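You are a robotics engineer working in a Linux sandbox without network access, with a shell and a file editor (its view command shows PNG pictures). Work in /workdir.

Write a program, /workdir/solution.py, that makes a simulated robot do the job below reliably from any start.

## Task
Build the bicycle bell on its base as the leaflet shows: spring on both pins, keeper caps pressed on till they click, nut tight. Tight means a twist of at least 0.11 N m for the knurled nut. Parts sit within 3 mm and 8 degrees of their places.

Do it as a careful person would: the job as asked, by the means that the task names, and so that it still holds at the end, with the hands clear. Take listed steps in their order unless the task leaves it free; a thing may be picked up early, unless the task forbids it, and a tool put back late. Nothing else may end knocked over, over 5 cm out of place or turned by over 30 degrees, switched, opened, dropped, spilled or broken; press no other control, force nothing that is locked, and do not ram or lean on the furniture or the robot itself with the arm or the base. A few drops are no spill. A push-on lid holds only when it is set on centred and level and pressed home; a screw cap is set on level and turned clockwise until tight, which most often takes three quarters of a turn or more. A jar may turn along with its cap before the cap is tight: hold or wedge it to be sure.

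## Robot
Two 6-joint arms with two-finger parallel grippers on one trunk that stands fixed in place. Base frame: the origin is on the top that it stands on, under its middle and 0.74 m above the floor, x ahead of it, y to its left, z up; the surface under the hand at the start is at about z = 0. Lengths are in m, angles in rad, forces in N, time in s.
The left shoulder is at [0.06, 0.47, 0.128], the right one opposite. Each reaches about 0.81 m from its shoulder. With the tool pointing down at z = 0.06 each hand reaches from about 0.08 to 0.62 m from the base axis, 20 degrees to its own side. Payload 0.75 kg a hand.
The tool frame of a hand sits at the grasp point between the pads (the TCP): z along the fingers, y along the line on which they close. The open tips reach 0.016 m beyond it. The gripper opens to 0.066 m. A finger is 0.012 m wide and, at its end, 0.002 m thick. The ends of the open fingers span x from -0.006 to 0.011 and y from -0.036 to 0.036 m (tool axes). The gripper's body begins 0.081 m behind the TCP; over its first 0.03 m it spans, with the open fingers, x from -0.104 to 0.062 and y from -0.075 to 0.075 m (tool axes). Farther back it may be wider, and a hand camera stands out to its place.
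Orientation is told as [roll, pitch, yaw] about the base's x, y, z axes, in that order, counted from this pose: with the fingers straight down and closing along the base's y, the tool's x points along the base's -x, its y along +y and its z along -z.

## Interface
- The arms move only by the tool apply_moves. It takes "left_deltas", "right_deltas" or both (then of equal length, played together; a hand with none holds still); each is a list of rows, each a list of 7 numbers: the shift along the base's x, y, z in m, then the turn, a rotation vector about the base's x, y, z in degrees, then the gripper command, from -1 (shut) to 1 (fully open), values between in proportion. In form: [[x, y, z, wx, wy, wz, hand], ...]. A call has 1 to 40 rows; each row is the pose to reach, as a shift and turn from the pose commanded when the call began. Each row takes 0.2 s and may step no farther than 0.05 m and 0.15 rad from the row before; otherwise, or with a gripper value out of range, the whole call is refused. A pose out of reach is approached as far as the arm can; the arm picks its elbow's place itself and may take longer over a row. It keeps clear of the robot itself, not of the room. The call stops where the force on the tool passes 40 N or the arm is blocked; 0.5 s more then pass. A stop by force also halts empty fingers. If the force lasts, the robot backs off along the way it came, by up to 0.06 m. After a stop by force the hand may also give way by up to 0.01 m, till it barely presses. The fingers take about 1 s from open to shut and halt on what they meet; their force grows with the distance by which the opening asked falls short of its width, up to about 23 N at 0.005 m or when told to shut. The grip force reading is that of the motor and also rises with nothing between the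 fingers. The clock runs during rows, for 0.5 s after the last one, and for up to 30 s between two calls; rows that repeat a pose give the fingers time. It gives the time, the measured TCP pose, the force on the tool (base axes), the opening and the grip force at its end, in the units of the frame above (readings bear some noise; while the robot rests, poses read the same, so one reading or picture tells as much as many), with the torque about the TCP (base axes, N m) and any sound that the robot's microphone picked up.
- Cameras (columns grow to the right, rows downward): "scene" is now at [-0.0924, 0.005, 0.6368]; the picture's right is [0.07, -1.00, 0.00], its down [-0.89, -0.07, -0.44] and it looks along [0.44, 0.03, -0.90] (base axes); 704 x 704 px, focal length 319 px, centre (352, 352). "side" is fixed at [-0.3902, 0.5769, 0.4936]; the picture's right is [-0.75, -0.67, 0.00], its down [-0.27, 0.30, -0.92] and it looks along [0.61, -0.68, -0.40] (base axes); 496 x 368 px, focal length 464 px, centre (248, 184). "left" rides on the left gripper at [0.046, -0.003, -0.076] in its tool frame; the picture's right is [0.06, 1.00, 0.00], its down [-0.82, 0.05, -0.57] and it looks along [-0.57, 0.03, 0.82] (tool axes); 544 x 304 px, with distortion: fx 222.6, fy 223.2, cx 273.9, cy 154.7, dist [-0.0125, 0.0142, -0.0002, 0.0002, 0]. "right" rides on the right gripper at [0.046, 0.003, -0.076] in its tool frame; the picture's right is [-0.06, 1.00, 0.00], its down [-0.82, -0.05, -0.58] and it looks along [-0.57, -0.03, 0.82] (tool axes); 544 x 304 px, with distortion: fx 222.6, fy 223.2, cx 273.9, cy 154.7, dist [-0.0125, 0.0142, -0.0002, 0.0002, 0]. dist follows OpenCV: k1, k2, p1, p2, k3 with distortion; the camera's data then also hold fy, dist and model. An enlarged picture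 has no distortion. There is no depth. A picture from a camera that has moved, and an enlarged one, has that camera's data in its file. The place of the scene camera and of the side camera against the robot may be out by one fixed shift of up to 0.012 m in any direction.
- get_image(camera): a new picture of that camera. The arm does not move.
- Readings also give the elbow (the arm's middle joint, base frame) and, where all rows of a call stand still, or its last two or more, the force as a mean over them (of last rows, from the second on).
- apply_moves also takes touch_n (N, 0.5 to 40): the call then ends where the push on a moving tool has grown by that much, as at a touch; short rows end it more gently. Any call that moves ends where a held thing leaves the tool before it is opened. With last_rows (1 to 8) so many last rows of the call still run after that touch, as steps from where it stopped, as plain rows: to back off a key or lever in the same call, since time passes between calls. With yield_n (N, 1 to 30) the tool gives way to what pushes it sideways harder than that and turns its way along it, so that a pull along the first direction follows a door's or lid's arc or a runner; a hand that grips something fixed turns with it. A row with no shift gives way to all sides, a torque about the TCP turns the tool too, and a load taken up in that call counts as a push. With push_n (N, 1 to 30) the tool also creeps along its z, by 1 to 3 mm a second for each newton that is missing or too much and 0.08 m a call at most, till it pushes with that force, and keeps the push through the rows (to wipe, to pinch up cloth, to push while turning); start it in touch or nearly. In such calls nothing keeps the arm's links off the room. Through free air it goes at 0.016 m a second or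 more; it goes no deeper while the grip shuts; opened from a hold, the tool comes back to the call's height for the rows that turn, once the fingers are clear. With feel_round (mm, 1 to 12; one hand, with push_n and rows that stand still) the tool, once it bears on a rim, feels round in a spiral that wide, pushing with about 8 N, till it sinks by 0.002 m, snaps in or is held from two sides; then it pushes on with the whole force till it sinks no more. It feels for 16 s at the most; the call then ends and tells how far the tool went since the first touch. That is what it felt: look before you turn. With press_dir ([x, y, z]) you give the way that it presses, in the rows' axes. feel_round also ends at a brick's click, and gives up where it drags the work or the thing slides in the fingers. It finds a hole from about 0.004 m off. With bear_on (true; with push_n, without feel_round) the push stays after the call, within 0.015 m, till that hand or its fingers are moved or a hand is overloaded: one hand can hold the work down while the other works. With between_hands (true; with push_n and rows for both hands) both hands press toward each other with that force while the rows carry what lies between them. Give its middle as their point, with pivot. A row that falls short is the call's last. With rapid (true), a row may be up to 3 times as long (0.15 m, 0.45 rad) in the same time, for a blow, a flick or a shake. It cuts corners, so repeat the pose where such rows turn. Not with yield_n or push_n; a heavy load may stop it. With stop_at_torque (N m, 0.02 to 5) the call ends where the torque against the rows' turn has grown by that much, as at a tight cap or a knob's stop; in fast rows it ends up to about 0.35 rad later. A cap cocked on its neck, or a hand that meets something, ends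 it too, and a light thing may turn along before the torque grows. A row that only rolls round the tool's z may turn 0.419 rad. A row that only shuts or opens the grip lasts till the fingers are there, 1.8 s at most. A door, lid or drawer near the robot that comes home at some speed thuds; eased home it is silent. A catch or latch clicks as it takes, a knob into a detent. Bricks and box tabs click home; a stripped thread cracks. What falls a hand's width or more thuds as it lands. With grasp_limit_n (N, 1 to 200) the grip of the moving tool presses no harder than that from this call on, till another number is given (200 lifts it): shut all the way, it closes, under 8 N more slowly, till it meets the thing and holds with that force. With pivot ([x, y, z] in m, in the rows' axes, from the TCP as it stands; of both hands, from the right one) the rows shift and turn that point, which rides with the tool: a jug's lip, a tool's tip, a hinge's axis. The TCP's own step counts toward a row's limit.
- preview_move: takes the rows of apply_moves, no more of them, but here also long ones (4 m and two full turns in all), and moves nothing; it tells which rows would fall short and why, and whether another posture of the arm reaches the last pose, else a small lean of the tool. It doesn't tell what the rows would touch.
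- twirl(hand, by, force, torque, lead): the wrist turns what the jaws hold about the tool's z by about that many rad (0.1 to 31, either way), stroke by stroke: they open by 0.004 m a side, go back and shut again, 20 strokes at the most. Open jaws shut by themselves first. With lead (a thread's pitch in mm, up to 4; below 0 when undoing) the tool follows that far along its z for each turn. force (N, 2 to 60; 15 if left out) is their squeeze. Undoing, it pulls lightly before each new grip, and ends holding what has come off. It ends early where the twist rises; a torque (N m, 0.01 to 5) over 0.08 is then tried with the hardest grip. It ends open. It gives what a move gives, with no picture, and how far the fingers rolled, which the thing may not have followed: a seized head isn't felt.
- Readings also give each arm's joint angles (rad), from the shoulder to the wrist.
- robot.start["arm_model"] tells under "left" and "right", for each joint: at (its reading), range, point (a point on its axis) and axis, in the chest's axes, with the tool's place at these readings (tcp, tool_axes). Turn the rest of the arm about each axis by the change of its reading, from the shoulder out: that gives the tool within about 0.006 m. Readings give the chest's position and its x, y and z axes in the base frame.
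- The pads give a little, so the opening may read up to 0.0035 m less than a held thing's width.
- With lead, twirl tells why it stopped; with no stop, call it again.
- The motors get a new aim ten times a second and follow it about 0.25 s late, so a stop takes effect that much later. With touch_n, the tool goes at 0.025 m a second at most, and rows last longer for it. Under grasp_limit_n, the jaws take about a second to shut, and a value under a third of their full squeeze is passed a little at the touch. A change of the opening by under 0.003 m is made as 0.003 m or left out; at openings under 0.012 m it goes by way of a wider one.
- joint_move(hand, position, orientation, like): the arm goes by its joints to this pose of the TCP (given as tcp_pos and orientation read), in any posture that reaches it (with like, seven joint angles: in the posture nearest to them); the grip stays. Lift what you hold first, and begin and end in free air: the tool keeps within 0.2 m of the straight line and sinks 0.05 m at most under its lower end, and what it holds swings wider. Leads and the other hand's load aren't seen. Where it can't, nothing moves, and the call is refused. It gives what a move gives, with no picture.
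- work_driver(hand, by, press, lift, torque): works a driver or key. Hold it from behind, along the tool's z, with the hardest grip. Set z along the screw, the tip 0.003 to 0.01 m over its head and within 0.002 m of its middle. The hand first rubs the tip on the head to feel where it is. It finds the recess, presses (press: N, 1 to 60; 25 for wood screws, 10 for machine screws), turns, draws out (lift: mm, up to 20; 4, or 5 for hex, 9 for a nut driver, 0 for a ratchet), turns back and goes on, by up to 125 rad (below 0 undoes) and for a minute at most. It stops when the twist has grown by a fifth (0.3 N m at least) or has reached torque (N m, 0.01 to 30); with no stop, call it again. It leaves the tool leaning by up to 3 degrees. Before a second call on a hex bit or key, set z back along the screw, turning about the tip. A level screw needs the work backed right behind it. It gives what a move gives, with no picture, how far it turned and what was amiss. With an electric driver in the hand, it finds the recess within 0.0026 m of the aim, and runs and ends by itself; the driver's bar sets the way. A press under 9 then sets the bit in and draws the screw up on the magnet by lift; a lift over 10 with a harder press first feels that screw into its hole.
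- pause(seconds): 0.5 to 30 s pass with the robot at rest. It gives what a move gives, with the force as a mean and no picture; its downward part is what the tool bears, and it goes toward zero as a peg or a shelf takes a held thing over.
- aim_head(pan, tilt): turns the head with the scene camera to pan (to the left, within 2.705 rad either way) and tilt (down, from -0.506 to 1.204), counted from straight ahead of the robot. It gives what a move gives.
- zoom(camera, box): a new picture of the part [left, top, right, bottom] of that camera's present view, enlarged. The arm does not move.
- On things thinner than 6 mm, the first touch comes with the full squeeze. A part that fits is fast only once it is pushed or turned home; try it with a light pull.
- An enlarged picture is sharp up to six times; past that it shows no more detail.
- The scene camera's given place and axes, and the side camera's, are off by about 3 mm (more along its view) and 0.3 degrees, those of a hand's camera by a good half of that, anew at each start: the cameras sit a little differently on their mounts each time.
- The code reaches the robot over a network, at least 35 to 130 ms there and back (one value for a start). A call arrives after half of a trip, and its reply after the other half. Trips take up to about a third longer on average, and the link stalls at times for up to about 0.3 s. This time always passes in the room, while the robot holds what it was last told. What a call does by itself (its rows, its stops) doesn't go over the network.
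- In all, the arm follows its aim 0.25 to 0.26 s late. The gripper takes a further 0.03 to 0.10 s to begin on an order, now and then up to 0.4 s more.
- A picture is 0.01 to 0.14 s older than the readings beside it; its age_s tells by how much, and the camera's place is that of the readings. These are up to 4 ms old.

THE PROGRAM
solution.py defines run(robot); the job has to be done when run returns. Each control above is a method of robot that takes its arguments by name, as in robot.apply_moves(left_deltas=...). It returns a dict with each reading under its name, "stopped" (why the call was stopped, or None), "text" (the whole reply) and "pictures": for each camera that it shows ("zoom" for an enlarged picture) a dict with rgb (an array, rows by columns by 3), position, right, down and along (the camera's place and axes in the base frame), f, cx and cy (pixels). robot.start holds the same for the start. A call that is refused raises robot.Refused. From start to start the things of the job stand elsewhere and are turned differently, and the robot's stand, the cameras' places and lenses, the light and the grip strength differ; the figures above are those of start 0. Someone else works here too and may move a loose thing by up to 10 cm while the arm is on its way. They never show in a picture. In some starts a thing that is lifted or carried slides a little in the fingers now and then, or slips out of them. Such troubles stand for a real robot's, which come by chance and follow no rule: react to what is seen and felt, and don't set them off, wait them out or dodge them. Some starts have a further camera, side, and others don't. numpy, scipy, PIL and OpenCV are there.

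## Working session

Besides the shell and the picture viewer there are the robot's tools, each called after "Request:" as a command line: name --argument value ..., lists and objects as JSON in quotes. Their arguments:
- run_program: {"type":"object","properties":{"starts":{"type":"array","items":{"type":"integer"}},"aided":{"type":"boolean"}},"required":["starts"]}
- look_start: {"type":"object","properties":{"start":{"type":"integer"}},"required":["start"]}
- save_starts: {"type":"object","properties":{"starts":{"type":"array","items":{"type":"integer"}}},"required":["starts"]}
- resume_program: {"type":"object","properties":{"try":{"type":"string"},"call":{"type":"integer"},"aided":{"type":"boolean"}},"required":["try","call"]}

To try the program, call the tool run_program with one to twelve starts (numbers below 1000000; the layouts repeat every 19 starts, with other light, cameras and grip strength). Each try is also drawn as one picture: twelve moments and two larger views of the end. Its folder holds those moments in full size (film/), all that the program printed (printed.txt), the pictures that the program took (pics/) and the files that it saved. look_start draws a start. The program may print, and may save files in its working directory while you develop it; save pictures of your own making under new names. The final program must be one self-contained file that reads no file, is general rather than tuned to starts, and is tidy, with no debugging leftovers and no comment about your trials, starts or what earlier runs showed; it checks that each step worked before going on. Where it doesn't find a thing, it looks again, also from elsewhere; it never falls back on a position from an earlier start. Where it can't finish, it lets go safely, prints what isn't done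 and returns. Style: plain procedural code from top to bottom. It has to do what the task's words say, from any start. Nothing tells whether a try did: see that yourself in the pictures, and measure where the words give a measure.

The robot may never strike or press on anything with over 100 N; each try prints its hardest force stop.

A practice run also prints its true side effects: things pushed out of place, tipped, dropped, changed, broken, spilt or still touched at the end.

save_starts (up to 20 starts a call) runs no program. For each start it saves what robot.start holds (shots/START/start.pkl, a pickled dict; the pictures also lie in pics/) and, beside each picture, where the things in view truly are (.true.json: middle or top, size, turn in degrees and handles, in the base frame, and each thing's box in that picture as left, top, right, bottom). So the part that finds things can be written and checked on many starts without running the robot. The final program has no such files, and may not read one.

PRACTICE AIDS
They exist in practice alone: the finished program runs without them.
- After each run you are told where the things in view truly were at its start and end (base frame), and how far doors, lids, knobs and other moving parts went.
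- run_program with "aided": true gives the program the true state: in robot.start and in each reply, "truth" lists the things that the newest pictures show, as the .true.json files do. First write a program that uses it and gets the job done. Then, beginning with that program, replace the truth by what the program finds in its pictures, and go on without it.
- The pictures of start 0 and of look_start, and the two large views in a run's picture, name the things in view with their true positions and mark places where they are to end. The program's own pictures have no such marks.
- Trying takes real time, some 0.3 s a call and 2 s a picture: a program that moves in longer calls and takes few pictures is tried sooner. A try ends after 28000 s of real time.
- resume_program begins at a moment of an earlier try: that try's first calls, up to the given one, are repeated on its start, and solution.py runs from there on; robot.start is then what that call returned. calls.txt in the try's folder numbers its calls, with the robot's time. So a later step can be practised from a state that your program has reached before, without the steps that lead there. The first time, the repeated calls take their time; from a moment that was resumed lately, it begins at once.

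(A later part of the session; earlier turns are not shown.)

```bash
cd /workdir; cat src/00_head.py src/10_geom.py src/20_shapes.py
```

```text
import itertools
import math

import cv2
import numpy as np
from scipy.spatial import ConvexHull
from scipy.spatial.transform import Rotation

MM = 0.001



class Mishap(Exception):
    """A step did not work."""


def require(condition, complaint):
    if not condition:
        raise Mishap(complaint)

# ---------------------------------------------------------------- poses

def turn(vector):
    """Rotation matrix of a rotation vector."""
    return cv2.Rodrigues(np.asarray(vector, float))[0]


def turn_of(matrix):
    """Rotation vector of a rotation matrix."""
    return Rotation.from_matrix(matrix[:3, :3]).as_rotvec()


def pose(position=(0, 0, 0), rotation=None):
    result = np.eye(4)
    result[:3, 3] = position
    if rotation is not None:
        result[:3, :3] = rotation
    return result


def spun(x=0.0, y=0.0, z=0.0):
    """Pose that only turns, by a rotation vector in degrees."""
    return pose(rotation=turn(np.radians([x, y, z])))


def inverse(frame):
    return pose(-frame[:3, :3].T @ frame[:3, 3], frame[:3, :3].T)


def carry(frame, points):
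    return np.asarray(points) @ frame[:3, :3].T + frame[:3, 3]


def shifted(frame, shift):
    return pose(frame[:3, 3] + shift, frame[:3, :3])


def nudged(frame, step):
    """The frame shifted and turned about its own origin, in the outer axes."""
    return pose(frame[:3, 3] + step[:3], turn(step[3:]) @ frame[:3, :3])


def gap(start, end):
    """The step with which nudged() takes start to end."""
    return np.r_[end[:3, 3] - start[:3, 3], turn_of(end[:3, :3] @ start[:3, :3].T)]


def norm(vector):
    return float(np.linalg.norm(vector))


def unit(vectors):
    return vectors / (np.linalg.norm(vectors, axis=-1, keepdims=True) + 1e-12)


def lean_of(frame):
    """Angle in degrees between the frame's z and straight up."""
    return math.degrees(math.acos(np.clip(frame[2, 2], -1, 1)))


def yaw_of(frame):
    return math.degrees(math.atan2(frame[1, 0] - frame[0, 1], frame[0, 0] + frame[1, 1]))


def wrapped(angle, period=360.0):
    return (angle + period / 2) % period - period / 2


# ---------------------------------------------------------------- shapes
# A shape holds points on its sharp edges (with tangents), cones and smooth hulls whose
# outlines depend on the view, and convex solids for hiding and collision. Sizes are given in mm.

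def new_shape(step=0.6):
    return dict(step=step, points=[], tangents=[], probes=[], cones=[], hulls=[], solids=[])


def add_edge(shape, points, tangents, probes):
    shape["points"].append(points * MM)
    shape["tangents"].append(unit(tangents))
    shape["probes"].append(probes * MM)


def add_solid(shape, corners):
    corners = np.asarray(corners, float) * MM
    hull, middle = ConvexHull(corners), corners.mean(0)
    radius = np.linalg.norm(corners - middle, axis=1).max()
    spacing = np.clip(radius / 10, 1.2 * MM, 10 * MM)
    skin = np.concatenate([np.linspace(corners[a], corners[b], int(norm(corners[a] - corners[b]) / spacing) + 2)
                           for face in hull.simplices for a, b in zip(face, np.roll(face, 1))])
    skin = skin[np.unique(np.round(skin / spacing), axis=0, return_index=True)[1]]
    shape["solids"].append(dict(planes=np.unique(hull.equations.round(7), axis=0), corners=corners, skin=skin,
                                middle=middle, radius=radius))


def round_points(x, y, radius, z, count, start=0.0, end=360.0):
    angles = np.radians(start + (end - start) * (np.arange(count) + 0.5) / count)
    return np.c_[x + radius * np.cos(angles), y + radius * np.sin(angles), np.full(count, z)]


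def add_circle(shape, x, y, radius, z, side=0, start=0.0, end=360.0):
    """A round edge; side is +1 for an upper edge, -1 for a lower one and 0 for a bore's mouth."""
    count = max(12, int(math.radians(end - start) * round(radius) / shape["step"]))
    points = round_points(x, y, radius, z, count, start, end)
    outward = unit(points - [x, y, z])
    probes = points + 0.2 * (outward - [0, 0, side]) if side else points + [0, 0, 1e3]
    add_edge(shape, points, np.cross([0, 0, 1], outward), probes)


def add_line(shape, start, end, probe=(0, 0, 1e3)):
    start, end = np.asarray(start, float), np.asarray(end, float)
    count = max(1, int(round(norm(end - start)) / shape["step"]))
    points = start + (end - start) * ((np.arange(count) + 0.5) / count)[:, None]
    add_edge(shape, points, np.tile(end - start, (count, 1)), points + probe)


def add_lathe(shape, x, y, profile):
    """A turned body; the profile lists (radius, height) from the bottom up."""
    for index, (radius, z) in enumerate(profile):
        rises = index + 1 < len(profile) and profile[index + 1][1] > z
        add_circle(shape, x, y, radius, z, -1 if rises else 1)
        if rises:
            upper, top = profile[index + 1]
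            shape["cones"].append((np.eye(3), *np.array([x, y, radius, z, upper, top]) * MM))
            add_solid(shape, np.r_[round_points(x, y, radius, z, 16), round_points(x, y, upper, top, 16)])


def add_tube(shape, radius, start, end, z):
    """A cylinder that lies along x."""
    axes = np.array([[0, 1, 0], [0, 0, 1], [1, 0, 0]], float)
    shape["cones"].append((axes, *np.array([0, z, radius, start, radius, end]) * MM))
    add_solid(shape, np.r_[round_points(0, z, radius, start, 12), round_points(0, z, radius, end, 12)] @ axes)


def add_prism(shape, outline, bottom, top, solid=True, posts=True):
    """An upright prism over a counter-clockwise outline."""
    outline = np.asarray(outline, float)
    for here, there in zip(outline, np.roll(outline, -1, 0)):
        outward = 0.2 * unit(np.array([there[1] - here[1], here[0] - there[0]]))
        add_line(shape, [*here, top], [*there, top], [*outward, -0.2])
        add_line(shape, [*here, bottom], [*there, bottom], [*outward, 0.2])
        if posts:
            add_line(shape, [*here, bottom], [*here, top], [*outward, 0])
    if solid:
        add_solid(shape, [[*corner, z] for corner in outline for z in (bottom, top)])


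def add_smooth(shape, profile):
    """A smooth convex turned body, of which only the outline shows."""
    shape["hulls"].append(np.concatenate([round_points(0, 0, r, z, 120) for r, z in profile]) * MM)
    add_solid(shape, np.concatenate([round_points(0, 0, r - 0.2, z, 16) for r, z in profile[::2]]))


def bar(angle, near, far, half, half_far=None):
    """Outline of a bar that points away from the origin at an angle in degrees."""
    half_far = half if half_far is None else half_far
    corners = np.array([[near, -half], [far, -half_far], [far, half_far], [near, half]])
    return corners @ spun(z=angle)[:2, :2].T


def box(left, right, front, back):
    return [[left, front], [right, front], [right, back], [left, back]]


def teeth(count, root, tip, phase, foot=0.33, crest=0.12):
    offsets = np.array([-foot, -crest, crest, foot])
    angles = ((np.arange(count)[:, None] + offsets) * 2 * np.pi / count).ravel() + math.radians(phase)
    return np.tile([root, tip, tip, root], count)[:, None] * np.c_[np.cos(angles), np.sin(angles)]


def depth_in(solid, points):
    """How deep each point lies in the solid; negative outside."""
    return -(points @ solid["planes"][:, :3].T + solid["planes"][:, 3]).max(1)


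def finish(shape):
    """Joins the edge lists and drops the edges that a neighbouring solid makes flush."""
    points, tangents, probes = (np.concatenate(shape[key]) for key in ("points", "tangents", "probes"))
    keep = np.ones(len(points), bool)
    for solid in shape["solids"]:
        keep &= depth_in(solid, probes) < 0
    shape.update(points=points[keep], tangents=tangents[keep], probes=None)
    return shape


def hidden(shape, frame, eye, points, slack=0.0):
    """Which of the points the shape at this frame hides from the eye."""
    local = inverse(frame)
    eye, points = carry(local, eye), carry(local, points)
    rays = unit(eye - points)
    points = points + 0.3 * MM * rays
    result = np.zeros(len(points), bool)
    for solid in shape["solids"]:
        apart = np.linalg.norm(np.cross(solid["middle"] - points, rays), axis=1)
        near = np.flatnonzero((apart < solid["radius"] + slack) & ~result)
        if len(near):
            normals = solid["planes"][:, :3].T
            outside = points[near] @ normals + solid["planes"][:, 3] + 0.04 * MM - slack
            rates = rays[near] @ normals
            reach = -outside / np.where(np.abs(rates) < 1e-9, 1e-9, rates)
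            enters = np.where(rates < -1e-9, reach, 0).max(1).clip(0)
            leaves = np.where(rates >= -1e-9, reach, np.inf).min(1)
            result[near] = enters < leaves
    return result


def outlines(shape, eye):
    """Points and tangents of all edges and outlines for an eye in the shape's own frame."""
    points, tangents = [shape["points"]], [shape["tangents"]]
    for axes, x, y, r0, z0, r1, z1 in shape["cones"]:
        ex, ey, ez = axes @ eye
        cosine = (r0 + (r1 - r0) * (ez - z0) / (z1 - z0)) / max(math.hypot(ex - x, ey - y), 1e-9)
        if abs(cosine) < 0.98:
            count = max(1, int(round((z1 - z0) / MM) / shape["step"]))
            for sign in (-1, 1):
                angle = math.atan2(ey - y, ex - x) + sign * math.acos(cosine)
                c, s = math.cos(angle), math.sin(angle)
                low, high = np.array([[x + r0 * c, y + r0 * s, z0], [x + r1 * c, y + r1 * s, z1]]) @ axes
                points.append(low + (high - low) * ((np.arange(count) + 0.5) / count)[:, None])
                tangents.append(np.tile(unit(high - low), (count, 1)))
    for cloud in shape["hulls"]:
        along = unit(cloud.mean(0) - eye)
        first = unit(np.cross(along, [0.31, 0.95, 0.02]))
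        angles = np.linspace(0, 2 * np.pi, 120, endpoint=False)[:, None]
        ways = np.cos(angles) * first + np.sin(angles) * np.cross(along, first)
        flat = (cloud - eye) / ((cloud - eye) @ along)[:, None]
        points.append(cloud[(flat @ ways.T).argmax(0)])
        tangents.append(np.cross(along, ways))
    return np.concatenate(points), np.concatenate(tangents)

# The bell's frame: origin in the middle of the dish's floor, x toward the stand's blue block.
DISH_HEIGHT = 78 * MM
SHOULDER_HEIGHT, POST_HEIGHT = 33 * MM, 52 * MM
LEVER_PIN, GEAR_PIN, SPRING_PIN = (-23.0, -2.0), (0.0, 20.5), (17.0, -20.0)
PIN_ON_LEVER = (7.2, -15.4)
SPRING_EYE = 16.45


def add_pin(shape, x, y, radius, bottom, top):
    add_lathe(shape, x, y, [(radius, bottom), (radius, top - 1.5), (radius / 2, top)])


def with_bore(shape, radius):
    """Finishes a part with a blind bore in its underside, which tells which way up it lies."""
    bore = new_shape(0.4)
    add_circle(bore, 0, 0, radius, 0)
    add_circle(shape, 0, 0, radius, 0)
    return dict(finish(shape), bore=dict(finish(bore), solids=shape["solids"]))


def add_post(shape):
    add_lathe(shape, 0, 0, [(4.5, 0), (4.5, 32.3), (4.0, 33)])
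    add_lathe(shape, 0, 0, [(2.5, 33), (2.5, 50.7), (1.5, 51.9)])


def post_shape():
    shape = new_shape(0.9)
    add_post(shape)
    return finish(shape)


def add_dish(shape):
    add_lathe(shape, 0, 0, [(37, -3), (37, 0)])
    shape["solids"][-1]["flat"] = True
    start, end = 230.0, 545.0
    for radius, z in ((37, 4), (35.5, 4), (35.5, 0)):
        add_circle(shape, 0, 0, radius, z, 0, start, end)
    angles = np.linspace(start, end, 19)
    for first, second in zip(angles, angles[1:]):
        feet = [bar(angle, 0, radius, 0)[1] for angle in (first, second) for radius in (35.95, 37.3)]
        add_solid(shape, [[*foot, z] for foot in feet for z in (-0.5, 4)])
    for angle in (start, end):
        inner, outer = bar(angle, 35.5, 37, 0)[:2]
        add_line(shape, [*inner, 4], [*outer, 4])
        add_line(shape, [*outer, 0], [*outer, 4])
    add_post(shape)
    add_pin(shape, *LEVER_PIN, 2.0, 0, 9.2)
    add_pin(shape, *GEAR_PIN, 2.0, 0, 9.2)
    add_lathe(shape, *SPRING_PIN, [(3.6, 0), (3.6, 2.6)])
    add_pin(shape, *SPRING_PIN, 1.5, 2.6, 8.5)


def dish_shape():
    shape = new_shape(0.9)
    add_dish(shape)
    return finish(shape)


def stand_shape():
    shape = new_shape(1.5)
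    add_dish(shape)
    add_tube(shape, 11, -42, 80, -16)
    add_prism(shape, box(51, 73, -17, 17), -72, -1)
    add_prism(shape, box(23, 101, -44, 44), -78, -72)
    shape["solids"][-1]["flat"] = True
    for x, y in box(30, 94, -37, 37):
        add_lathe(shape, x, y, [(4.3, -72), (4.3, -71.5)])
    return finish(shape)


def lever_shape():
    shape = new_shape(0.6)
    add_lathe(shape, 0, 0, [(6, 0), (6, 8.5)])
    add_circle(shape, 0, 0, 2.2, 8.5)
    for angle, length in ((228.0, 35.2), (295.1, 17.0)):
        outline = bar(angle, 0, length, 3.85)
        add_prism(shape, outline, 0, 2.5, posts=False)
        add_lathe(shape, *outline[1:3].mean(0), [(3.85, 0), (3.85, 2.5)])
    add_pin(shape, *PIN_ON_LEVER, 1.5, 2.5, 8.5)
    add_prism(shape, bar(54.1, 3, 26.8, 0.8, 6.7), 0, 2.5, posts=False)
    add_prism(shape, bar(228.0, 31.7, 48.6, 2.4), 1.0, 16)
    return finish(shape)


def spring_shape():
    shape = new_shape(0.4)
    for x in (-SPRING_EYE, SPRING_EYE):
        add_circle(shape, x, 0, 3.2, 0.4)
        add_circle(shape, x, 0, 2.25, 0.4)
        add_solid(shape, np.r_[round_points(x, 0, 3.2, -0.4, 12), round_points(x, 0, 3.2, 0.4, 12)])
    add_tube(shape, 3.03, -11, 11, 0)
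    return dict(finish(shape), step=1.8)


def gear_shape():
    shape = new_shape(0.5)
    outline = teeth(22, 11.53, 13.17, 0, 0.44, 0.09)
    for z in (4.0, 8.5):
        for here, there in zip(outline, np.roll(outline, -1, 0)):
            add_line(shape, [*here, z], [*there, z])
    add_circle(shape, 0, 0, 2.2, 8.5)
    add_solid(shape, np.r_[round_points(0, 0, 13.1, 4.0, 22), round_points(0, 0, 13.1, 8.5, 22)])
    add_solid(shape, np.r_[round_points(0, 0, 5, 0, 12), round_points(0, 0, 5, 4.0, 12)])
    add_circle(shape, 0, 0, 2.2, 0)
    return finish(shape)


def rotor_shape(rings=(), caps=()):
    """The rotor, with rings and caps on the pins at the given x. Its rings are loose, so they only hide things."""
    shape = new_shape(0.6)
    add_solid(shape, np.r_[round_points(0, 0, 7.3, 0, 12), round_points(0, 0, 7.3, 9, 12)])
    add_lathe(shape, 0, 0, [(7, 9), (7, 26)])
    add_circle(shape, 0, 0, 4.8, 26)
    add_prism(shape, bar(0, -21, 21, 4), 10.5, 13.5, posts=False)
    for x in (-21, 21):
        add_lathe(shape, x, 0, [(7.5, 10.5), (7.5, 13.5)])
        if x in rings:
            add_solid(shape, np.r_[round_points(x, 0, 9.6, 13.3, 16), round_points(x, 0, 9.6, 16.5, 16)])
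        if x in caps:
            add_lathe(shape, x, 0, [(6, 17.5), (6, 24.5), (5, 25.5)])
        else:
            add_lathe(shape, x, 0, [(2.7, 16.5 if x in rings else 13.5), (2.7, 17.5)])
            add_pin(shape, x, 0, 2.0, 17.5, 23)
    return finish(shape)


def ring_shape():
    shape = new_shape(0.5)
    add_lathe(shape, 0, 0, [(8.9, 0.2), (8.9, 2.85)])
    add_circle(shape, 0, 0, 3.5, 3)
    return finish(shape)


def cap_shape():
    shape = new_shape(0.4)
    add_lathe(shape, 0, 0, [(6, 0), (6, 7), (5, 8)])
    return with_bore(shape, 2.2)


def dome_shape():
    shape = new_shape(0.8)
    add_smooth(shape, [(40, 0)] + [(40 * math.cos(a), 3 + 23 * math.sin(a))
                                   for a in np.radians([0, 10, 20, 30, 40, 50, 60, 73])])
    add_lathe(shape, 0, 0, [(12, 25), (12, 34), (11, 35)])
    add_circle(shape, 0, 0, 2.8, 35)
    return finish(shape)


def crown_shape():
    """The top of the seated dome's knob, with the end of the post."""
    shape = new_shape(1.0)
    add_lathe(shape, 0, 0, [(12, 33), (12, 34), (11, 35)])
    shape["points"], shape["tangents"], shape["probes"] = (shape[key][1:] for key in ("points", "tangents", "probes"))
    shape["step"] = 0.25
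    add_circle(shape, 0, 0, 2.8, 35)
    add_lathe(shape, 0, 0, [(2.5, 35), (2.5, 40.7), (1.5, 41.9)])
    return finish(shape)


def nut_shape():
    shape = new_shape(0.5)
    add_lathe(shape, 0, 0, [(8, 0), (8, 9)])
    add_smooth(shape, [(7.3 * math.cos(a), 9 + 4.8 * math.sin(a)) for a in np.radians([0, 15, 30, 45, 60, 75, 88])])
    return with_bore(shape, 2.6)


def finger_corners(opening, side, back):
    """The corners of a finger's cross-section so many mm behind its tip, in the grip frame."""
    inner, outer = opening / MM / 2 + 0.1 * back, opening / MM / 2 + 1.75 + 0.42 * back
    near, far = 4.92 + 0.21 * back, -4.92 - 0.37 * back
    return np.array([[x, side * y, -back] for x, y in ((near, inner), (near, outer), (far, outer), (far, inner))])


def fingers_shape(opening):
    """Both fingers in the grip frame: the tool's axes, with the origin midway between the tips."""
    shape = new_shape(0.7)
    for side in (-1, 1):
        tip, middle = finger_corners(opening, side, 0), finger_corners(opening, side, 26)
        for index in range(4):
            add_line(shape, tip[index], tip[index - 1])
            add_line(shape, tip[index], middle[index])
        add_solid(shape, np.r_[tip, finger_corners(opening, side, 70)])
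    return finish(shape)



BOARD_TOP = 14 * MM


def board_shape(pegs, marks):
    """A board with its pegs (x, y, radius, top) and the four places that stand out on it."""
    shape = new_shape(3.0)
    add_prism(shape, box(-105, 105, -95, 95), 0, BOARD_TOP / MM, posts=False)
    shape["solids"][-1]["flat"] = True
    for x, y, radius, top in pegs:
        add_lathe(shape, x, y, [(radius, BOARD_TOP / MM), (radius, top)])
    shape["marks"] = np.array(marks) * MM
    return finish(shape)


def gear_board_shape():
    rests = [(x, 45, 2.0, 22) for x in range(38, 63, 4)]
    pegs = [(-40, 45, 8.5, 23), (-57, 26, 4.5, 23), (-55, -50, 8, 23), (35, -50, 9, 19), (35, -50, 4, 32)]
    return board_shape(pegs + rests, [(-50, 34), (50, 45), (-55, -50), (35, -50)])


def dome_board_shape():
    pegs = [(-70, -55, 7.5, 23), (-15, -55, 7.5, 23), (35, -55, 5, 20), (80, -55, 5, 20)]
    return board_shape(pegs, [peg[:2] for peg in pegs])


def leaflet_shape():
    """A wedge, with the origin in the middle of its front foot and x pointing into it."""
    shape = new_shape(10)
    add_line(shape, [0, -210, 1], [0, 210, 1])
    add_solid(shape, [[x, y, z] for x, z in ((0, 0), (195, 0), (195, 270), (180, 270)) for y in (-210, 210)])
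    return finish(shape)


def new_part(kind, shape, colour, width, band, floor, entry, period=0.0, **more):
    """A part and its way of being held (all in mm).

    The fingers close on the width around the height band, with their tips at floor, or by one of shallows higher.
    Its bore meets the pin at the height entry above its seat. It looks the same after a turn by period,
    which is 0 if it is round. Its seat lies on its host, or else in the dish; rest tells of its peg on a board.
    It is let go at the height drop above its seat, or up to slack higher."""
    corners = np.concatenate([solid["corners"] for solid in shape["solids"]])
    middle = (corners.min(0) + corners.max(0)) / 2
    return {"kind": kind, "name": kind, "shape": shape, "colour": colour, "width": width * MM, "band": band * MM,
            "floor": floor * MM, "entry": entry * MM, "period": period, "corners": corners, "middle": middle,
            "radius": np.linalg.norm(corners - middle, axis=1).max(),
            "host": None, "rest": None, "peg": None, "pegged": "rest" in more, "drop": 0.4 * MM, "slack": 2.5 * MM, "squeeze": 200, "shallows": (0,),
            "frame": None, "sure": False, "built": False, "fast": False, "decoys": [], "doubt": 0.33, "failed": [], **more}


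def parts_in_order():
    """The parts in the order of the leaflet."""
    lever = new_part("lever", lever_shape(), "red", 12, 6.3, 3.4, 9.2, 360, seat=(*LEVER_PIN, 0), rest=(0, -40, 45, 23),
                     slack=4 * MM)
    spring = new_part("spring", spring_shape(), "grey", 39.5, 0, -2.9, 5.4, 180, host=lever, rest=(0, 50, 45, 25),
                      drop=2.7 * MM, squeeze=7, shallows=(0, 0.8, 1.5))
    gear = new_part("gear", gear_shape(), "grey", 25.5, 6.3, 3.6, 9.2, 360 / 22, seat=(*GEAR_PIN, 0), rest=(0, -55, -50, 23),
                    slack=4 * MM)
    rotor = new_part("rotor", rotor_shape(), "blue", 14, 21, 15.5, 52, 180, seat=(0, 0, 0), slack=0.012)
    rings = [new_part("ring", ring_shape(), "grey", 18, 1.5, -1.5, 9.5, name=name + " ring", host=rotor, shallows=(0, 2.2),
                      seat=(x, 0, 13.5), rest=(1, peg, -55, 23)) for name, x, peg in (("first", -21, -70), ("second", 21, -15))]
    caps = [new_part("cap", cap_shape(), "black", 12, 4.5, 2.0, 5.5, name=name + " cap", host=rotor,
                     seat=(x, 0, 17.5), rest=(1, peg, -55, 20)) for name, x, peg in (("first", -21, 35), ("second", 21, 80))]
    dome = new_part("dome", dome_shape(), "gold", 24, 30.5, 27, 17, seat=(0, 0, 10), slack=6 * MM)
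    nut = new_part("nut", nut_shape(), "grey", 16, 5, 1.5, 7, host=dome, seat=(0, 0, 35), drop=4.8 * MM)
    return [lever, spring, gear, rotor, *rings, *caps, dome, nut]
```

```bash
cd /workdir; cat src/30_fit.py src/40_arm.py
```

```text
# ---------------------------------------------------------------- fitting shapes to pictures

def prepared(picture):
    """Adds the camera's pose and the colour gradients to a picture."""
    axes = np.array([picture["right"], picture["down"], picture["along"]]).T
    view = dict(picture, frame=pose(picture["position"], Rotation.from_matrix(axes).as_matrix()))
    smooth = cv2.GaussianBlur(picture["rgb"].astype(np.float32), (0, 0), 0.9)
    gain = 1.0 / (cv2.blur(smooth.mean(2), (9, 9)) + 60.0)[..., None]
    view["smooth"] = smooth
    view["gx"] = cv2.Sobel(smooth, cv2.CV_32F, 1, 0, scale=0.125) * gain
    view["gy"] = cv2.Sobel(smooth, cv2.CV_32F, 0, 1, scale=0.125) * gain
    view["grain"] = max(0.003, float(np.median(np.sqrt((view["gx"][::3, ::3] ** 2).sum(2)))))
    return view


def project(view, points):
    local = carry(inverse(view["frame"]), points)
    return local[..., :2] / local[..., 2:].clip(1e-3) * view["f"] + [view["cx"], view["cy"]] - 0.5


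def sight(view, pixels):
    """Directions of the lines of sight through pixels."""
    flat = (np.asarray(pixels, float) + 0.5 - [view["cx"], view["cy"]]) / view["f"]
    return unit(np.concatenate([flat, np.ones_like(flat[..., :1])], -1) @ view["frame"][:3, :3].T)


def at_height(view, pixels, height):
    rays, eye = sight(view, pixels), view["frame"][:3, 3]
    return eye + rays * (height - eye[2]) / rays[..., 2:]


def seen_edges(shape, frame, view, covers=(), border=2):
    """The shape's edge points that show in a view: their numbers, places, pixels and normals.

    A shape may consist of pieces, each of which may hide those after it."""
    if "pieces" in shape:
        placed = [(piece, frame @ place, MM) for piece, place in shape["pieces"]]
        found = [seen_edges(piece, place, view, [*covers, *placed[:index]], border)
                 for index, (piece, place, _) in enumerate(placed)]
        return tuple(np.concatenate(items) for items in zip(*found))
    eye = view["frame"][:3, 3]
    points, tangents = outlines(shape, carry(inverse(frame), eye))
    points, tangents = carry(frame, points), tangents @ frame[:3, :3].T
    pixels = project(view, points)
    ways = project(view, points + 0.1 * MM * tangents) - pixels
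    height, width = view["rgb"].shape[:2]
    lengths = np.linalg.norm(ways, axis=1) * np.linalg.norm(points - eye, axis=1) / (0.1 * MM * view["f"])
    keep = np.flatnonzero((pixels > border).all(1) & (pixels < [width - 1 - border, height - 1 - border]).all(1)
                          & (lengths > 0.3))
    keep = keep[~hidden(shape, frame, eye, points[keep])]
    for cover, place, slack in covers:
        keep = keep[~hidden(cover, place, eye, points[keep], slack)]
    return keep, points[keep], pixels[keep], unit(ways[keep]) @ [[0, 1], [-1, 0]]


def edge_peaks(view, pixels, normals, reach):
    """Offsets and strengths (0 to 1) of the picture's edges along each normal."""
    steps = np.arange(-reach - 1, reach + 2, dtype=np.float32)
    ways = normals @ [[0, -1], [1, 0]]
    spots = (pixels[:, None] + steps[None, :, None] * normals[:, None]).astype(np.float32)
    gx = gy = 0
    for slide in (-1.5, 0.0, 1.5):
        grid = spots + (slide * ways[:, None]).astype(np.float32)
        gx = gx + cv2.remap(view["gx"], grid, None, cv2.INTER_LINEAR) / 3
        gy = gy + cv2.remap(view["gy"], grid, None, cv2.INTER_LINEAR) / 3
    across = np.linalg.norm(gx * normals[:, None, :1] + gy * normals[:, None, 1:], axis=2)
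    along = np.linalg.norm(gx * ways[:, None, :1] + gy * ways[:, None, 1:], axis=2)
    before, here, after = across[:, :-2], across[:, 1:-1], across[:, 2:]
    offsets = steps[1:-1] + 0.5 * (before - after) / np.minimum(before - 2 * here + after, -1e-9)
    excess = (here - 2.0 * along[:, 1:-1] - view["grain"]).clip(0)
    peaks = (here > before) & (here >= after)
    return np.where(peaks, offsets, 0), peaks * excess / (excess + 0.012)


def edge_slopes(view, origin, points, normals):
    """How each edge moves along its normal, in pixels, when the shape is nudged."""
    local = carry(inverse(view["frame"]), points)
    slopes = np.c_[normals, -(normals * local[:, :2]).sum(1) / local[:, 2]] * view["f"] / local[:, 2:]
    slopes = slopes @ view["frame"][:3, :3].T
    return np.c_[slopes, np.cross(points - origin, slopes)]


def spread(across, up, tilt, yaw):
    """Covariance of a pose from spreads in mm and degrees."""
    return np.diag(np.r_[np.array([across, across, up]) * MM, np.radians([tilt, tilt, yaw])] ** 2)


def refine(shape, frame, views, prior, covariance, covers=(), widths=(4.0, 2.0, 1.0, 0.7)):
    """Pulls the shape's edges onto the pictures' edges. Gives the frame, the match and its covariance."""
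    stiffness = np.linalg.inv(covariance)
    match, hessian = 0.0, stiffness
    for width in widths:
        found = []
        for view in views:
            _, points, pixels, normals = seen_edges(shape, frame, view, covers)
            if len(points):
                found.append((edge_slopes(view, frame[:3, 3], points, normals),
                              *edge_peaks(view, pixels, normals, int(2.5 * width + 1.5))))
        if sum(len(item[0]) for item in found) < 12:
            return frame, 0.0, covariance
        slopes, offsets, strengths = (np.concatenate(items) for items in zip(*found))
        step, off_prior = np.zeros(6), gap(prior, frame)
        for _ in range(5):
            misses = offsets - (slopes @ step)[:, None]
            pulls = strengths * np.exp(-0.5 * (misses / width) ** 2)
            totals = pulls.sum(1)
            aims = (pulls * offsets).sum(1) / (totals + 1e-9)
            weights = totals / (totals + 0.3) * min(0.5, 100 / len(slopes)) / width ** 2
            hessian = slopes.T @ (weights[:, None] * slopes) + stiffness
            step = np.linalg.solve(hessian, slopes.T @ (weights * aims) - stiffness @ off_prior)
        match = float(pulls.max(1).mean())
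        frame = nudged(frame, step)
    return frame, match, np.linalg.inv(hessian)


def edge_maps(view):
    """For each of twelve directions, how strong an edge lies near each pixel."""
    if "maps" not in view:
        gx, gy = view["gx"], view["gy"]
        xx, xy, yy = (gx * gx).sum(2), (gx * gy).sum(2), (gy * gy).sum(2)
        view["maps"] = []
        for angle in np.arange(12) * np.pi / 12:
            c, s = math.cos(angle), math.sin(angle)
            across = (c * c * xx + 2 * c * s * xy + s * s * yy).clip(0)
            excess = (np.sqrt(across) - 1.5 * np.sqrt((xx + yy - across).clip(0)) - 1.5 * view["grain"]).clip(0)
            near = cv2.GaussianBlur(cv2.dilate(excess / (excess + 0.015), np.ones((3, 3), np.uint8)), (0, 0), 1.0)
            view["maps"].append(near - 0.6 * cv2.blur(near, (21, 21)))
    return view["maps"]


def slide(shape, frame, view, reach, covers=(), count=1):
    """Slides the shape's edges over the picture, up to reach pixels. Gives the best scores and pixel shifts."""
    _, _, pixels, normals = seen_edges(shape, frame, view, covers, border=-reach // 2)
    if len(pixels) < 12:
        return []
    chosen = np.linspace(0, len(pixels) - 1, min(len(pixels), 300)).astype(int)
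    bins = np.round(np.arctan2(normals[chosen, 1], normals[chosen, 0]) * 12 / np.pi).astype(int) % 12
    maps, (height, width) = edge_maps(view), view["rgb"].shape[:2]
    scores = np.zeros((2 * reach + 1, 2 * reach + 1), np.float32)
    for (u, v), index in zip(np.round(pixels[chosen]).astype(int) - reach, bins):
        left, top = max(u, 0), max(v, 0)
        right, bottom = min(u + 2 * reach + 1, width), min(v + 2 * reach + 1, height)
        if right > left and bottom > top:
            scores[top - v:bottom - v, left - u:right - u] += maps[index][top:bottom, left:right]
    best = []
    for _ in range(count):
        _, score, _, spot = cv2.minMaxLoc(scores)
        best.append((score / len(chosen), np.array(spot) - reach))
        cv2.circle(scores, spot, 6, -1e3, -1)
    return best


def moved_in_view(frame, view, shift, covariance):
    """The likeliest shift of the frame that moves its image by so many pixels."""
    origin = frame[:3, 3]
    start, eye = project(view, origin), view["frame"][:3, 3]
    ray = sight(view, start + shift)
    stiffness = np.linalg.inv(covariance[:3, :3])
    return shifted(frame, eye + ray * (ray @ stiffness @ (origin - eye)) / (ray @ stiffness @ ray) - origin)


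def fits_near(shape, guesses, views, covariance, reach, covers=(), tries=6):
    """The likeliest fits near the guessed frames, searched within reach (m) in the first view.

    The first guess is also tried where it stands."""
    view, starts = views[0], []
    for guess in guesses:
        pixels = int(np.clip(reach * view["f"] / norm(guess[:3, 3] - view["frame"][:3, 3]), 3, 200))
        for score, shift in slide(shape, guess, view, pixels, covers, 2):
            starts.append((score, moved_in_view(guess, view, shift, covariance)))
    starts.sort(key=lambda item: -item[0])
    starts = [start for score, start in starts[:tries] if score >= 0.6 * starts[0][0]] + guesses[:1]
    return [refine(shape, start, views, start, covariance, covers) for start in starts]


def locate(*arguments):
    """The best of those fits: its frame, its match and its covariance."""
    return max(fits_near(*arguments), key=lambda item: item[1])


# ---------------------------------------------------------------- moving the arms
# Friction and gravity keep the tool some millimetres off its command. The offset is steady while
# the tool goes down, so exact places are reached from above, and each hand learns its offset on the way.

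JOINTS = [0, 1, 3, 4, 5, 6]
DOWN = np.diag([-1.0, 1.0, -1.0])
UP = np.array([0.0, 0.0, 1.0])
FULL_OPENING = 0.066
JOINT_PLAY = np.array([0.0, 0.015, 0.009, 0.0, 0.004, 0.0])
JOINT_STIFFNESS = np.array([43.0, 265.0, 227.0, 10.4, 37.0, 10.4])  # N m per rad


def new_hand(robot, name):
    model = robot.start["arm_model"][name]
    at, points = np.array(model["at"])[JOINTS], np.array(model["point"])[JOINTS]
    upper = points[2] - points[1]
    side = 1 if name == "left" else -1
    hand = dict(
        robot=robot, name=name, side=side, grip=1.0, held=None, parked=False,
        shoulder=points[1] + robot.start["chest position"], sense=np.sign(model["axis"][0][2]),
        links=(norm(upper), norm(points[4] - points[2]), norm(model["tcp"] - points[4])),
        bend=math.atan2(np.cross(model["axis"][1], UP) @ upper, upper[2]) - at[1],
        limits=np.array(model["range"])[JOINTS],
        lead=np.zeros(6), retreat=None, play=np.zeros(3), waist_play=0.0025, clicked=False, match=0.0,
        lean=np.eye(3), offset=np.zeros(3), at_bell=(np.eye(3), np.zeros(3)), tips=np.array([0, 0, 0.016]))
    take_readings(hand, robot.start)
    hand["command"] = hand["read"].copy()
    return hand


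def arm_pose(hand, angles):
    """The tool's pose, the elbow and the wrist at these joint angles."""
    upper, fore, tool = hand["links"]
    waist = turn([0, 0, hand["sense"] * angles[0]])
    elbow = hand["shoulder"] + upper * (waist @ turn([0, angles[1] + hand["bend"], 0]))[:, 2]
    axes = waist @ turn([0, angles[1] + angles[2], 0])
    wrist = elbow + fore * axes[:, 2]
    axes = axes @ turn([0, 0, hand["sense"] * angles[3]]) @ turn([0, angles[4], 0]) @ turn([0, 0, hand["sense"] * angles[5]])
    return pose(wrist + tool * axes[:, 2], axes), elbow, wrist


def arm_angles(hand, frame, wrist=0):
    """Joint angles for a tool pose; out of reach, the arm is stretched toward it.

    The wrist bends to the side that the sign of wrist gives, or else to that which asks less roll of the forearm."""
    upper, fore, tool = hand["links"]
    x, y, z = frame[:3, 3] - tool * frame[:3, 2] - hand["shoulder"]
    fold = math.acos(min(1.0, (x * x + y * y + z * z - upper ** 2 - fore ** 2) / (2 * upper * fore)))
    lift = math.atan2(math.hypot(x, y), z) - math.atan2(fore * math.sin(fold), upper + fore * math.cos(fold))
    waist = math.atan2(y, x)
    rest = (turn([0, 0, waist]) @ turn([0, lift + fold, 0])).T @ frame[:3, :3]
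    side = math.copysign(1, wrist or rest[0, 2])
    return np.array([hand["sense"] * waist, lift - hand["bend"], fold + hand["bend"],
                     hand["sense"] * math.atan2(side * rest[1, 2], side * rest[0, 2]),
                     side * math.acos(np.clip(rest[2, 2], -1, 1)),
                     hand["sense"] * math.atan2(side * rest[2, 1], -side * rest[2, 0])])


def angles_now(hand, frame):
    """Joint angles for a tool pose near the present one."""
    return arm_angles(hand, frame, hand["reply"][hand["name"] + "_joint angles"][5])


def strain(hand, angles):
    """How awkward a posture is: 0 when easy, infinite where the arm cannot work."""
    spare = np.minimum(angles - hand["limits"][:, 0], hand["limits"][:, 1] - angles).min()
    if spare < 0.05 or angles[2] < 0.6 or abs(angles[4]) < 0.3:
        return math.inf
    return (4 * max(0, 1.05 - angles[2]) + 4 * max(0, 0.25 - spare) + 2 * max(0, 0.8 - abs(angles[4]))
            + 0.3 * abs(angles[3]) + 2 * (angles[4] < 0) + 3 * (abs(angles[4]) < 0.4))


def take_readings(hand, reply):
    name = hand["name"]
    hand["read"] = pose(reply[name + "_tcp_pos"],
                        Rotation.from_euler("xyz", reply[name + "_orientation"]).as_matrix() @ DOWN)
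    hand["opening"] = reply[name + "_gripper_width"]
    hand["reply"] = reply
    hand["clicked"] |= any("heard" in line and ("snap" in line or "click" in line) for line in reply["text"].splitlines())
    trace_reply(reply)


def facing(hand, frame):
    """The turn of the waist toward a frame."""
    return turn(UP * math.atan2(*(frame[:3, 3] - hand["shoulder"])[1::-1]))


def true_tool(hand):
    """The tool's pose, corrected by what the hand's camera has shown."""
    waist = facing(hand, hand["read"])
    return pose(hand["read"][:3, 3] + hand["offset"], waist @ hand["lean"] @ waist.T @ hand["read"][:3, :3])


def correct(hand, seen, true):
    """Mends the hand's pose so that what its camera has shown at one frame lies at the true one."""
    tool, waist = true @ inverse(seen) @ true_tool(hand), facing(hand, hand["read"])
    hand["offset"] = tool[:3, 3] - hand["read"][:3, 3]
    hand["lean"] = waist.T @ tool[:3, :3] @ hand["read"][:3, :3].T @ waist


def trust_bell(hand):
    """Takes up again the corrections that the hand's camera last found at the bell."""
    hand["lean"], hand["offset"] = hand["at_bell"]


def grip_frame(hand):
    """The tool's axes, with the origin midway between the fingertips."""
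    return true_tool(hand) @ pose(hand["tips"])


def as_read(hand, frame):
    """The tool pose that the readings show when the fingertips are at this frame."""
    tool = shifted(frame @ pose(-hand["tips"]), -hand["offset"])
    waist = facing(hand, tool)
    return pose(tool[:3, 3], waist @ hand["lean"].T @ waist.T @ tool[:3, :3])


def play(hand, steps, **options):
    """Plays rows that are given as steps from the commanded pose. Tells whether they were in reach."""
    rows = np.c_[steps[:, :3], np.degrees(steps[:, 3:]), np.full(len(steps), hand["grip"])]
    reply = hand["robot"].apply_moves(**{hand["name"] + "_deltas": rows.tolist()}, **options)
    hand["command"], hand["parked"] = nudged(hand["command"], steps[-1]), False
    take_readings(hand, reply)
    if reply["stopped"]:
        hand["lead"] = np.zeros(6)
    elif "out of reach" not in reply["text"]:
        return True
    hand["command"], hand["play"] = nudged(hand["read"], hand["lead"]), np.zeros(3)
    require(not reply["stopped"] or "torque grew" in reply["stopped"], reply["stopped"])
    return False


def send(hand, commands, **options):
    """Plays commanded tool poses, with as many rows between them as the step limits need."""
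    poses, last = [], hand["command"]
    for command in commands:
        step = gap(last, command)
        count = max(1, math.ceil(norm(step[:3]) / 0.045), math.ceil(norm(step[3:]) / 0.14))
        poses += [nudged(last, step * (index + 1) / count) for index in range(count)]
        last = command
    while poses:
        steps = np.array([gap(hand["command"], item) for item in poses[:40]])
        count = len(steps) if np.linalg.norm(steps[:, 3:], axis=1).max() < 2.8 else 19
        if not play(hand, steps[:count], **options):
            return False
        poses = poses[count:]
    return True


def roll(hand, angle, **options):
    """Rolls the wrist alone, clockwise as seen from the arm. Tells whether it went all the way."""
    angles = np.linspace(0, angle, math.ceil(abs(angle) / 0.39) + 1)[1:, None] if angle else np.zeros((1, 1))
    return play(hand, angles * np.r_[0, 0, 0, hand["command"][:3, 2]], **options)


def by_joints(hand, command, angles):
    """In free air, goes to a tool pose in the posture nearest to the angles. The command is then known exactly."""
    orientation = Rotation.from_matrix(command[:3, :3] @ DOWN).as_euler("xyz")
    take_readings(hand, hand["robot"].joint_move(hand=hand["name"], position=command[:3, 3].tolist(),
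                                                 orientation=orientation.tolist(), like=np.insert(angles, 2, 0).tolist()))
    stopped = hand["reply"]["stopped"]
    hand["command"], hand["parked"] = hand["read"] if stopped else command, False
    require(not stopped, stopped)


def set_opening(hand, opening, **options):
    hand["grip"] = float(np.clip(2 * opening / FULL_OPENING - 1, -1, 1))
    send(hand, [hand["command"]], **options)


def sink(hand, frame, point=np.zeros(3), back=UP, last=2.0 * MM, guided=False, waits=0, stray=math.inf):
    """Brings the fingertips to a frame from the direction back, in shrinking steps, steering by the readings.

    Near the end it waits up to so many steps to get in line; where a pin guides the hand, it hardly steers.
    Gives how far short a point of the grip frame ends, or infinity if it gets farther than stray off its line."""
    goal = carry(frame, point)
    radius = (goal - hand["shoulder"]) * [1, 1, 0]
    across = unit(np.cross(UP, radius))
    # A stretched arm sinks by more than it is told for as long as its shoulder sticks.
    swing = arm_angles(hand, shifted(hand["read"], MM * UP))[1] - arm_angles(hand, hand["read"])[1]
    excess = float(np.clip(1 + norm(radius) * swing / MM, 1, 3))
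    level, step, behind, aside, free_force = None, 0.0, 0.0, 0.0, 0.0
    for _ in range(30):
        here = grip_frame(hand)
        miss, askew = goal - carry(here, point), gap(here, frame)[3:]
        height = -miss @ back
        miss = miss + height * back
        stuck = level is not None and step > 0 and level - height < 0.25 * step
        behind = 0.0 if level is None else max(0.0, behind + 0.8 * step - (level - height))
        force = back @ hand["reply"][hand["name"] + "_ft_force"]
        free_force = free_force if stuck else max(force, 4.0)
        if norm(miss) > stray:
            return math.inf
        if height < 0.4 * last:
            break
        if stuck and (behind > (7 * MM if guided else 0.018) or force > free_force + 12):
            send(hand, [shifted(hand["command"], behind * back)])
            return height
        step = (height if height < 1.4 * last else max(last, min(0.35 * height, 6 * MM if guided else 1))) / excess
        if waits and height < 4.5 * MM and norm(miss) > 0.7 * MM:
            step, waits, stuck = 0.0, waits - 1, False
        if 0.5 * MM < abs(aside) < 2 * MM and not guided:
            left_over = miss @ across / aside
            hand["waist_play"] *= 0.85 if left_over < -0.6 else 1.08 if left_over > 0.8 and hand["waist_play"] < 0.003 else 1
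        aside = miss @ across
        gain = 0.0 if guided else 1.0 if level is None and height > 0.016 else 0.7 if height > 8 * MM else 0.5
        askew = askew * gain * (height > 8 * MM and norm(askew) > 0.006)
        play = across * hand["waist_play"] * norm(radius) * np.clip(aside / (0.8 * MM), -1, 1) * (not guided)
        # While the elbow sticks, steering along the arm would only pile up.
        steer = gain * (0.3 * miss + 0.7 * aside * across if stuck else miss)
        if guided and norm(miss) > MM:
            steer = 0.5 * (miss - MM * unit(miss))
        shift = steer - step * back + play - hand["play"] - np.cross(askew, here[:3, :3] @ (hand["tips"] + point))
        hand["play"], level = play, height
        if not send(hand, [nudged(hand["command"], np.r_[shift, askew])] * (2 if norm(shift) > 4 * MM else 1)):
            break
        hand["lead"] = np.clip(gap(hand["read"], shifted(hand["command"], -play)), -0.06, 0.06)
        trace('   sink %.1f' % (step * 1e3), np.array([unit(radius), across, UP]) @ (goal - carry(grip_frame(hand), point)) * 1e3, np.degrees(gap(grip_frame(hand), frame)[3:]), 'F%.0f' % (back @ hand['reply'][hand['name'] + '_ft_force']))
    return (carry(grip_frame(hand), point) - goal) @ back


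def rise(hand, distance, way=UP, share=1.0):
    """Draws the hand straight back. The joints' play is taken up first, or the tool would swing aside."""
    start, angles = grip_frame(hand), angles_now(hand, hand["read"])
    senses = np.clip((angles_now(hand, shifted(hand["read"], MM * way)) - angles) / (0.3 * MM), -1, 1)
    play = gap(hand["read"], arm_pose(hand, angles + 2 * JOINT_PLAY * senses)[0])
    step, refusals = share * play + np.r_[2 * MM * way, 0, 0, 0], 0
    for _ in range(14):
        refusals += not send(hand, [nudged(hand["command"], step)] * 2)
        moved = grip_frame(hand)[:3, 3] - start[:3, 3]
        done = moved @ way
        trace('   rise', moved * 1e3, np.degrees(gap(start, grip_frame(hand))[3:]), hand['reply'][hand['name'] + '_ft_force'])
        if done > distance - 2 * MM or refusals > 3:
            break
        step = np.r_[min(distance - done, max(3 * MM, 0.8 * done)) * way - 0.7 * (moved - done * way), 0, 0, 0]
    hand["lead"], hand["play"] = np.clip(gap(hand["read"], hand["command"]), -0.06, 0.06), np.zeros(3)


def retreat(hand):
    """Goes straight back to where the hand's last journey ended."""
    if hand["retreat"] is not None and norm(hand["retreat"] - hand["read"][:3, 3]) > 8 * MM:
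        way = hand["retreat"] - hand["read"][:3, 3]
        hand["retreat"] = None
        rise(hand, norm(way), unit(way))


def vertical_force(hand):
    return hand["reply"][hand["name"] + "_ft_force"][2]


def press(hand, force):
    """Presses down ever harder, till there is a click or the force is reached, and eases off again.

    Each joint is told to turn by as much as it yields under the load, so that the push stays upright."""
    start, place, angles = hand["command"], grip_frame(hand)[:3, 3], arm_angles(hand, hand["read"])
    heights = [carry(arm_pose(hand, angles + step)[0], hand["tips"])[2] for step in 1e-3 * np.eye(7, 6)]
    yields = (heights[6] - np.array(heights[:6])) / 1e-3 / JOINT_STIFFNESS
    aside = np.zeros(3)
    for load in np.arange(3, 50, 2.5):
        aside += 0.5 * (place - grip_frame(hand)[:3, 3]) * [1, 1, 0]
        command = shifted(arm_pose(hand, arm_angles(hand, start) + load * yields)[0], aside)
        if hand["clicked"] or vertical_force(hand) > force or norm(aside) > 0.02 or not send(hand, [command] * 2):
            break
        trace('   press', load, gap(start, hand['command'])[:3] * 1e3, (grip_frame(hand)[:3, 3] - place) * 1e3, hand['reply'][hand['name'] + '_ft_force'])
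    send(hand, [nudged(hand["command"], gap(hand["command"], start) * share) for share in (0.3, 0.6, 1, 1)])
```

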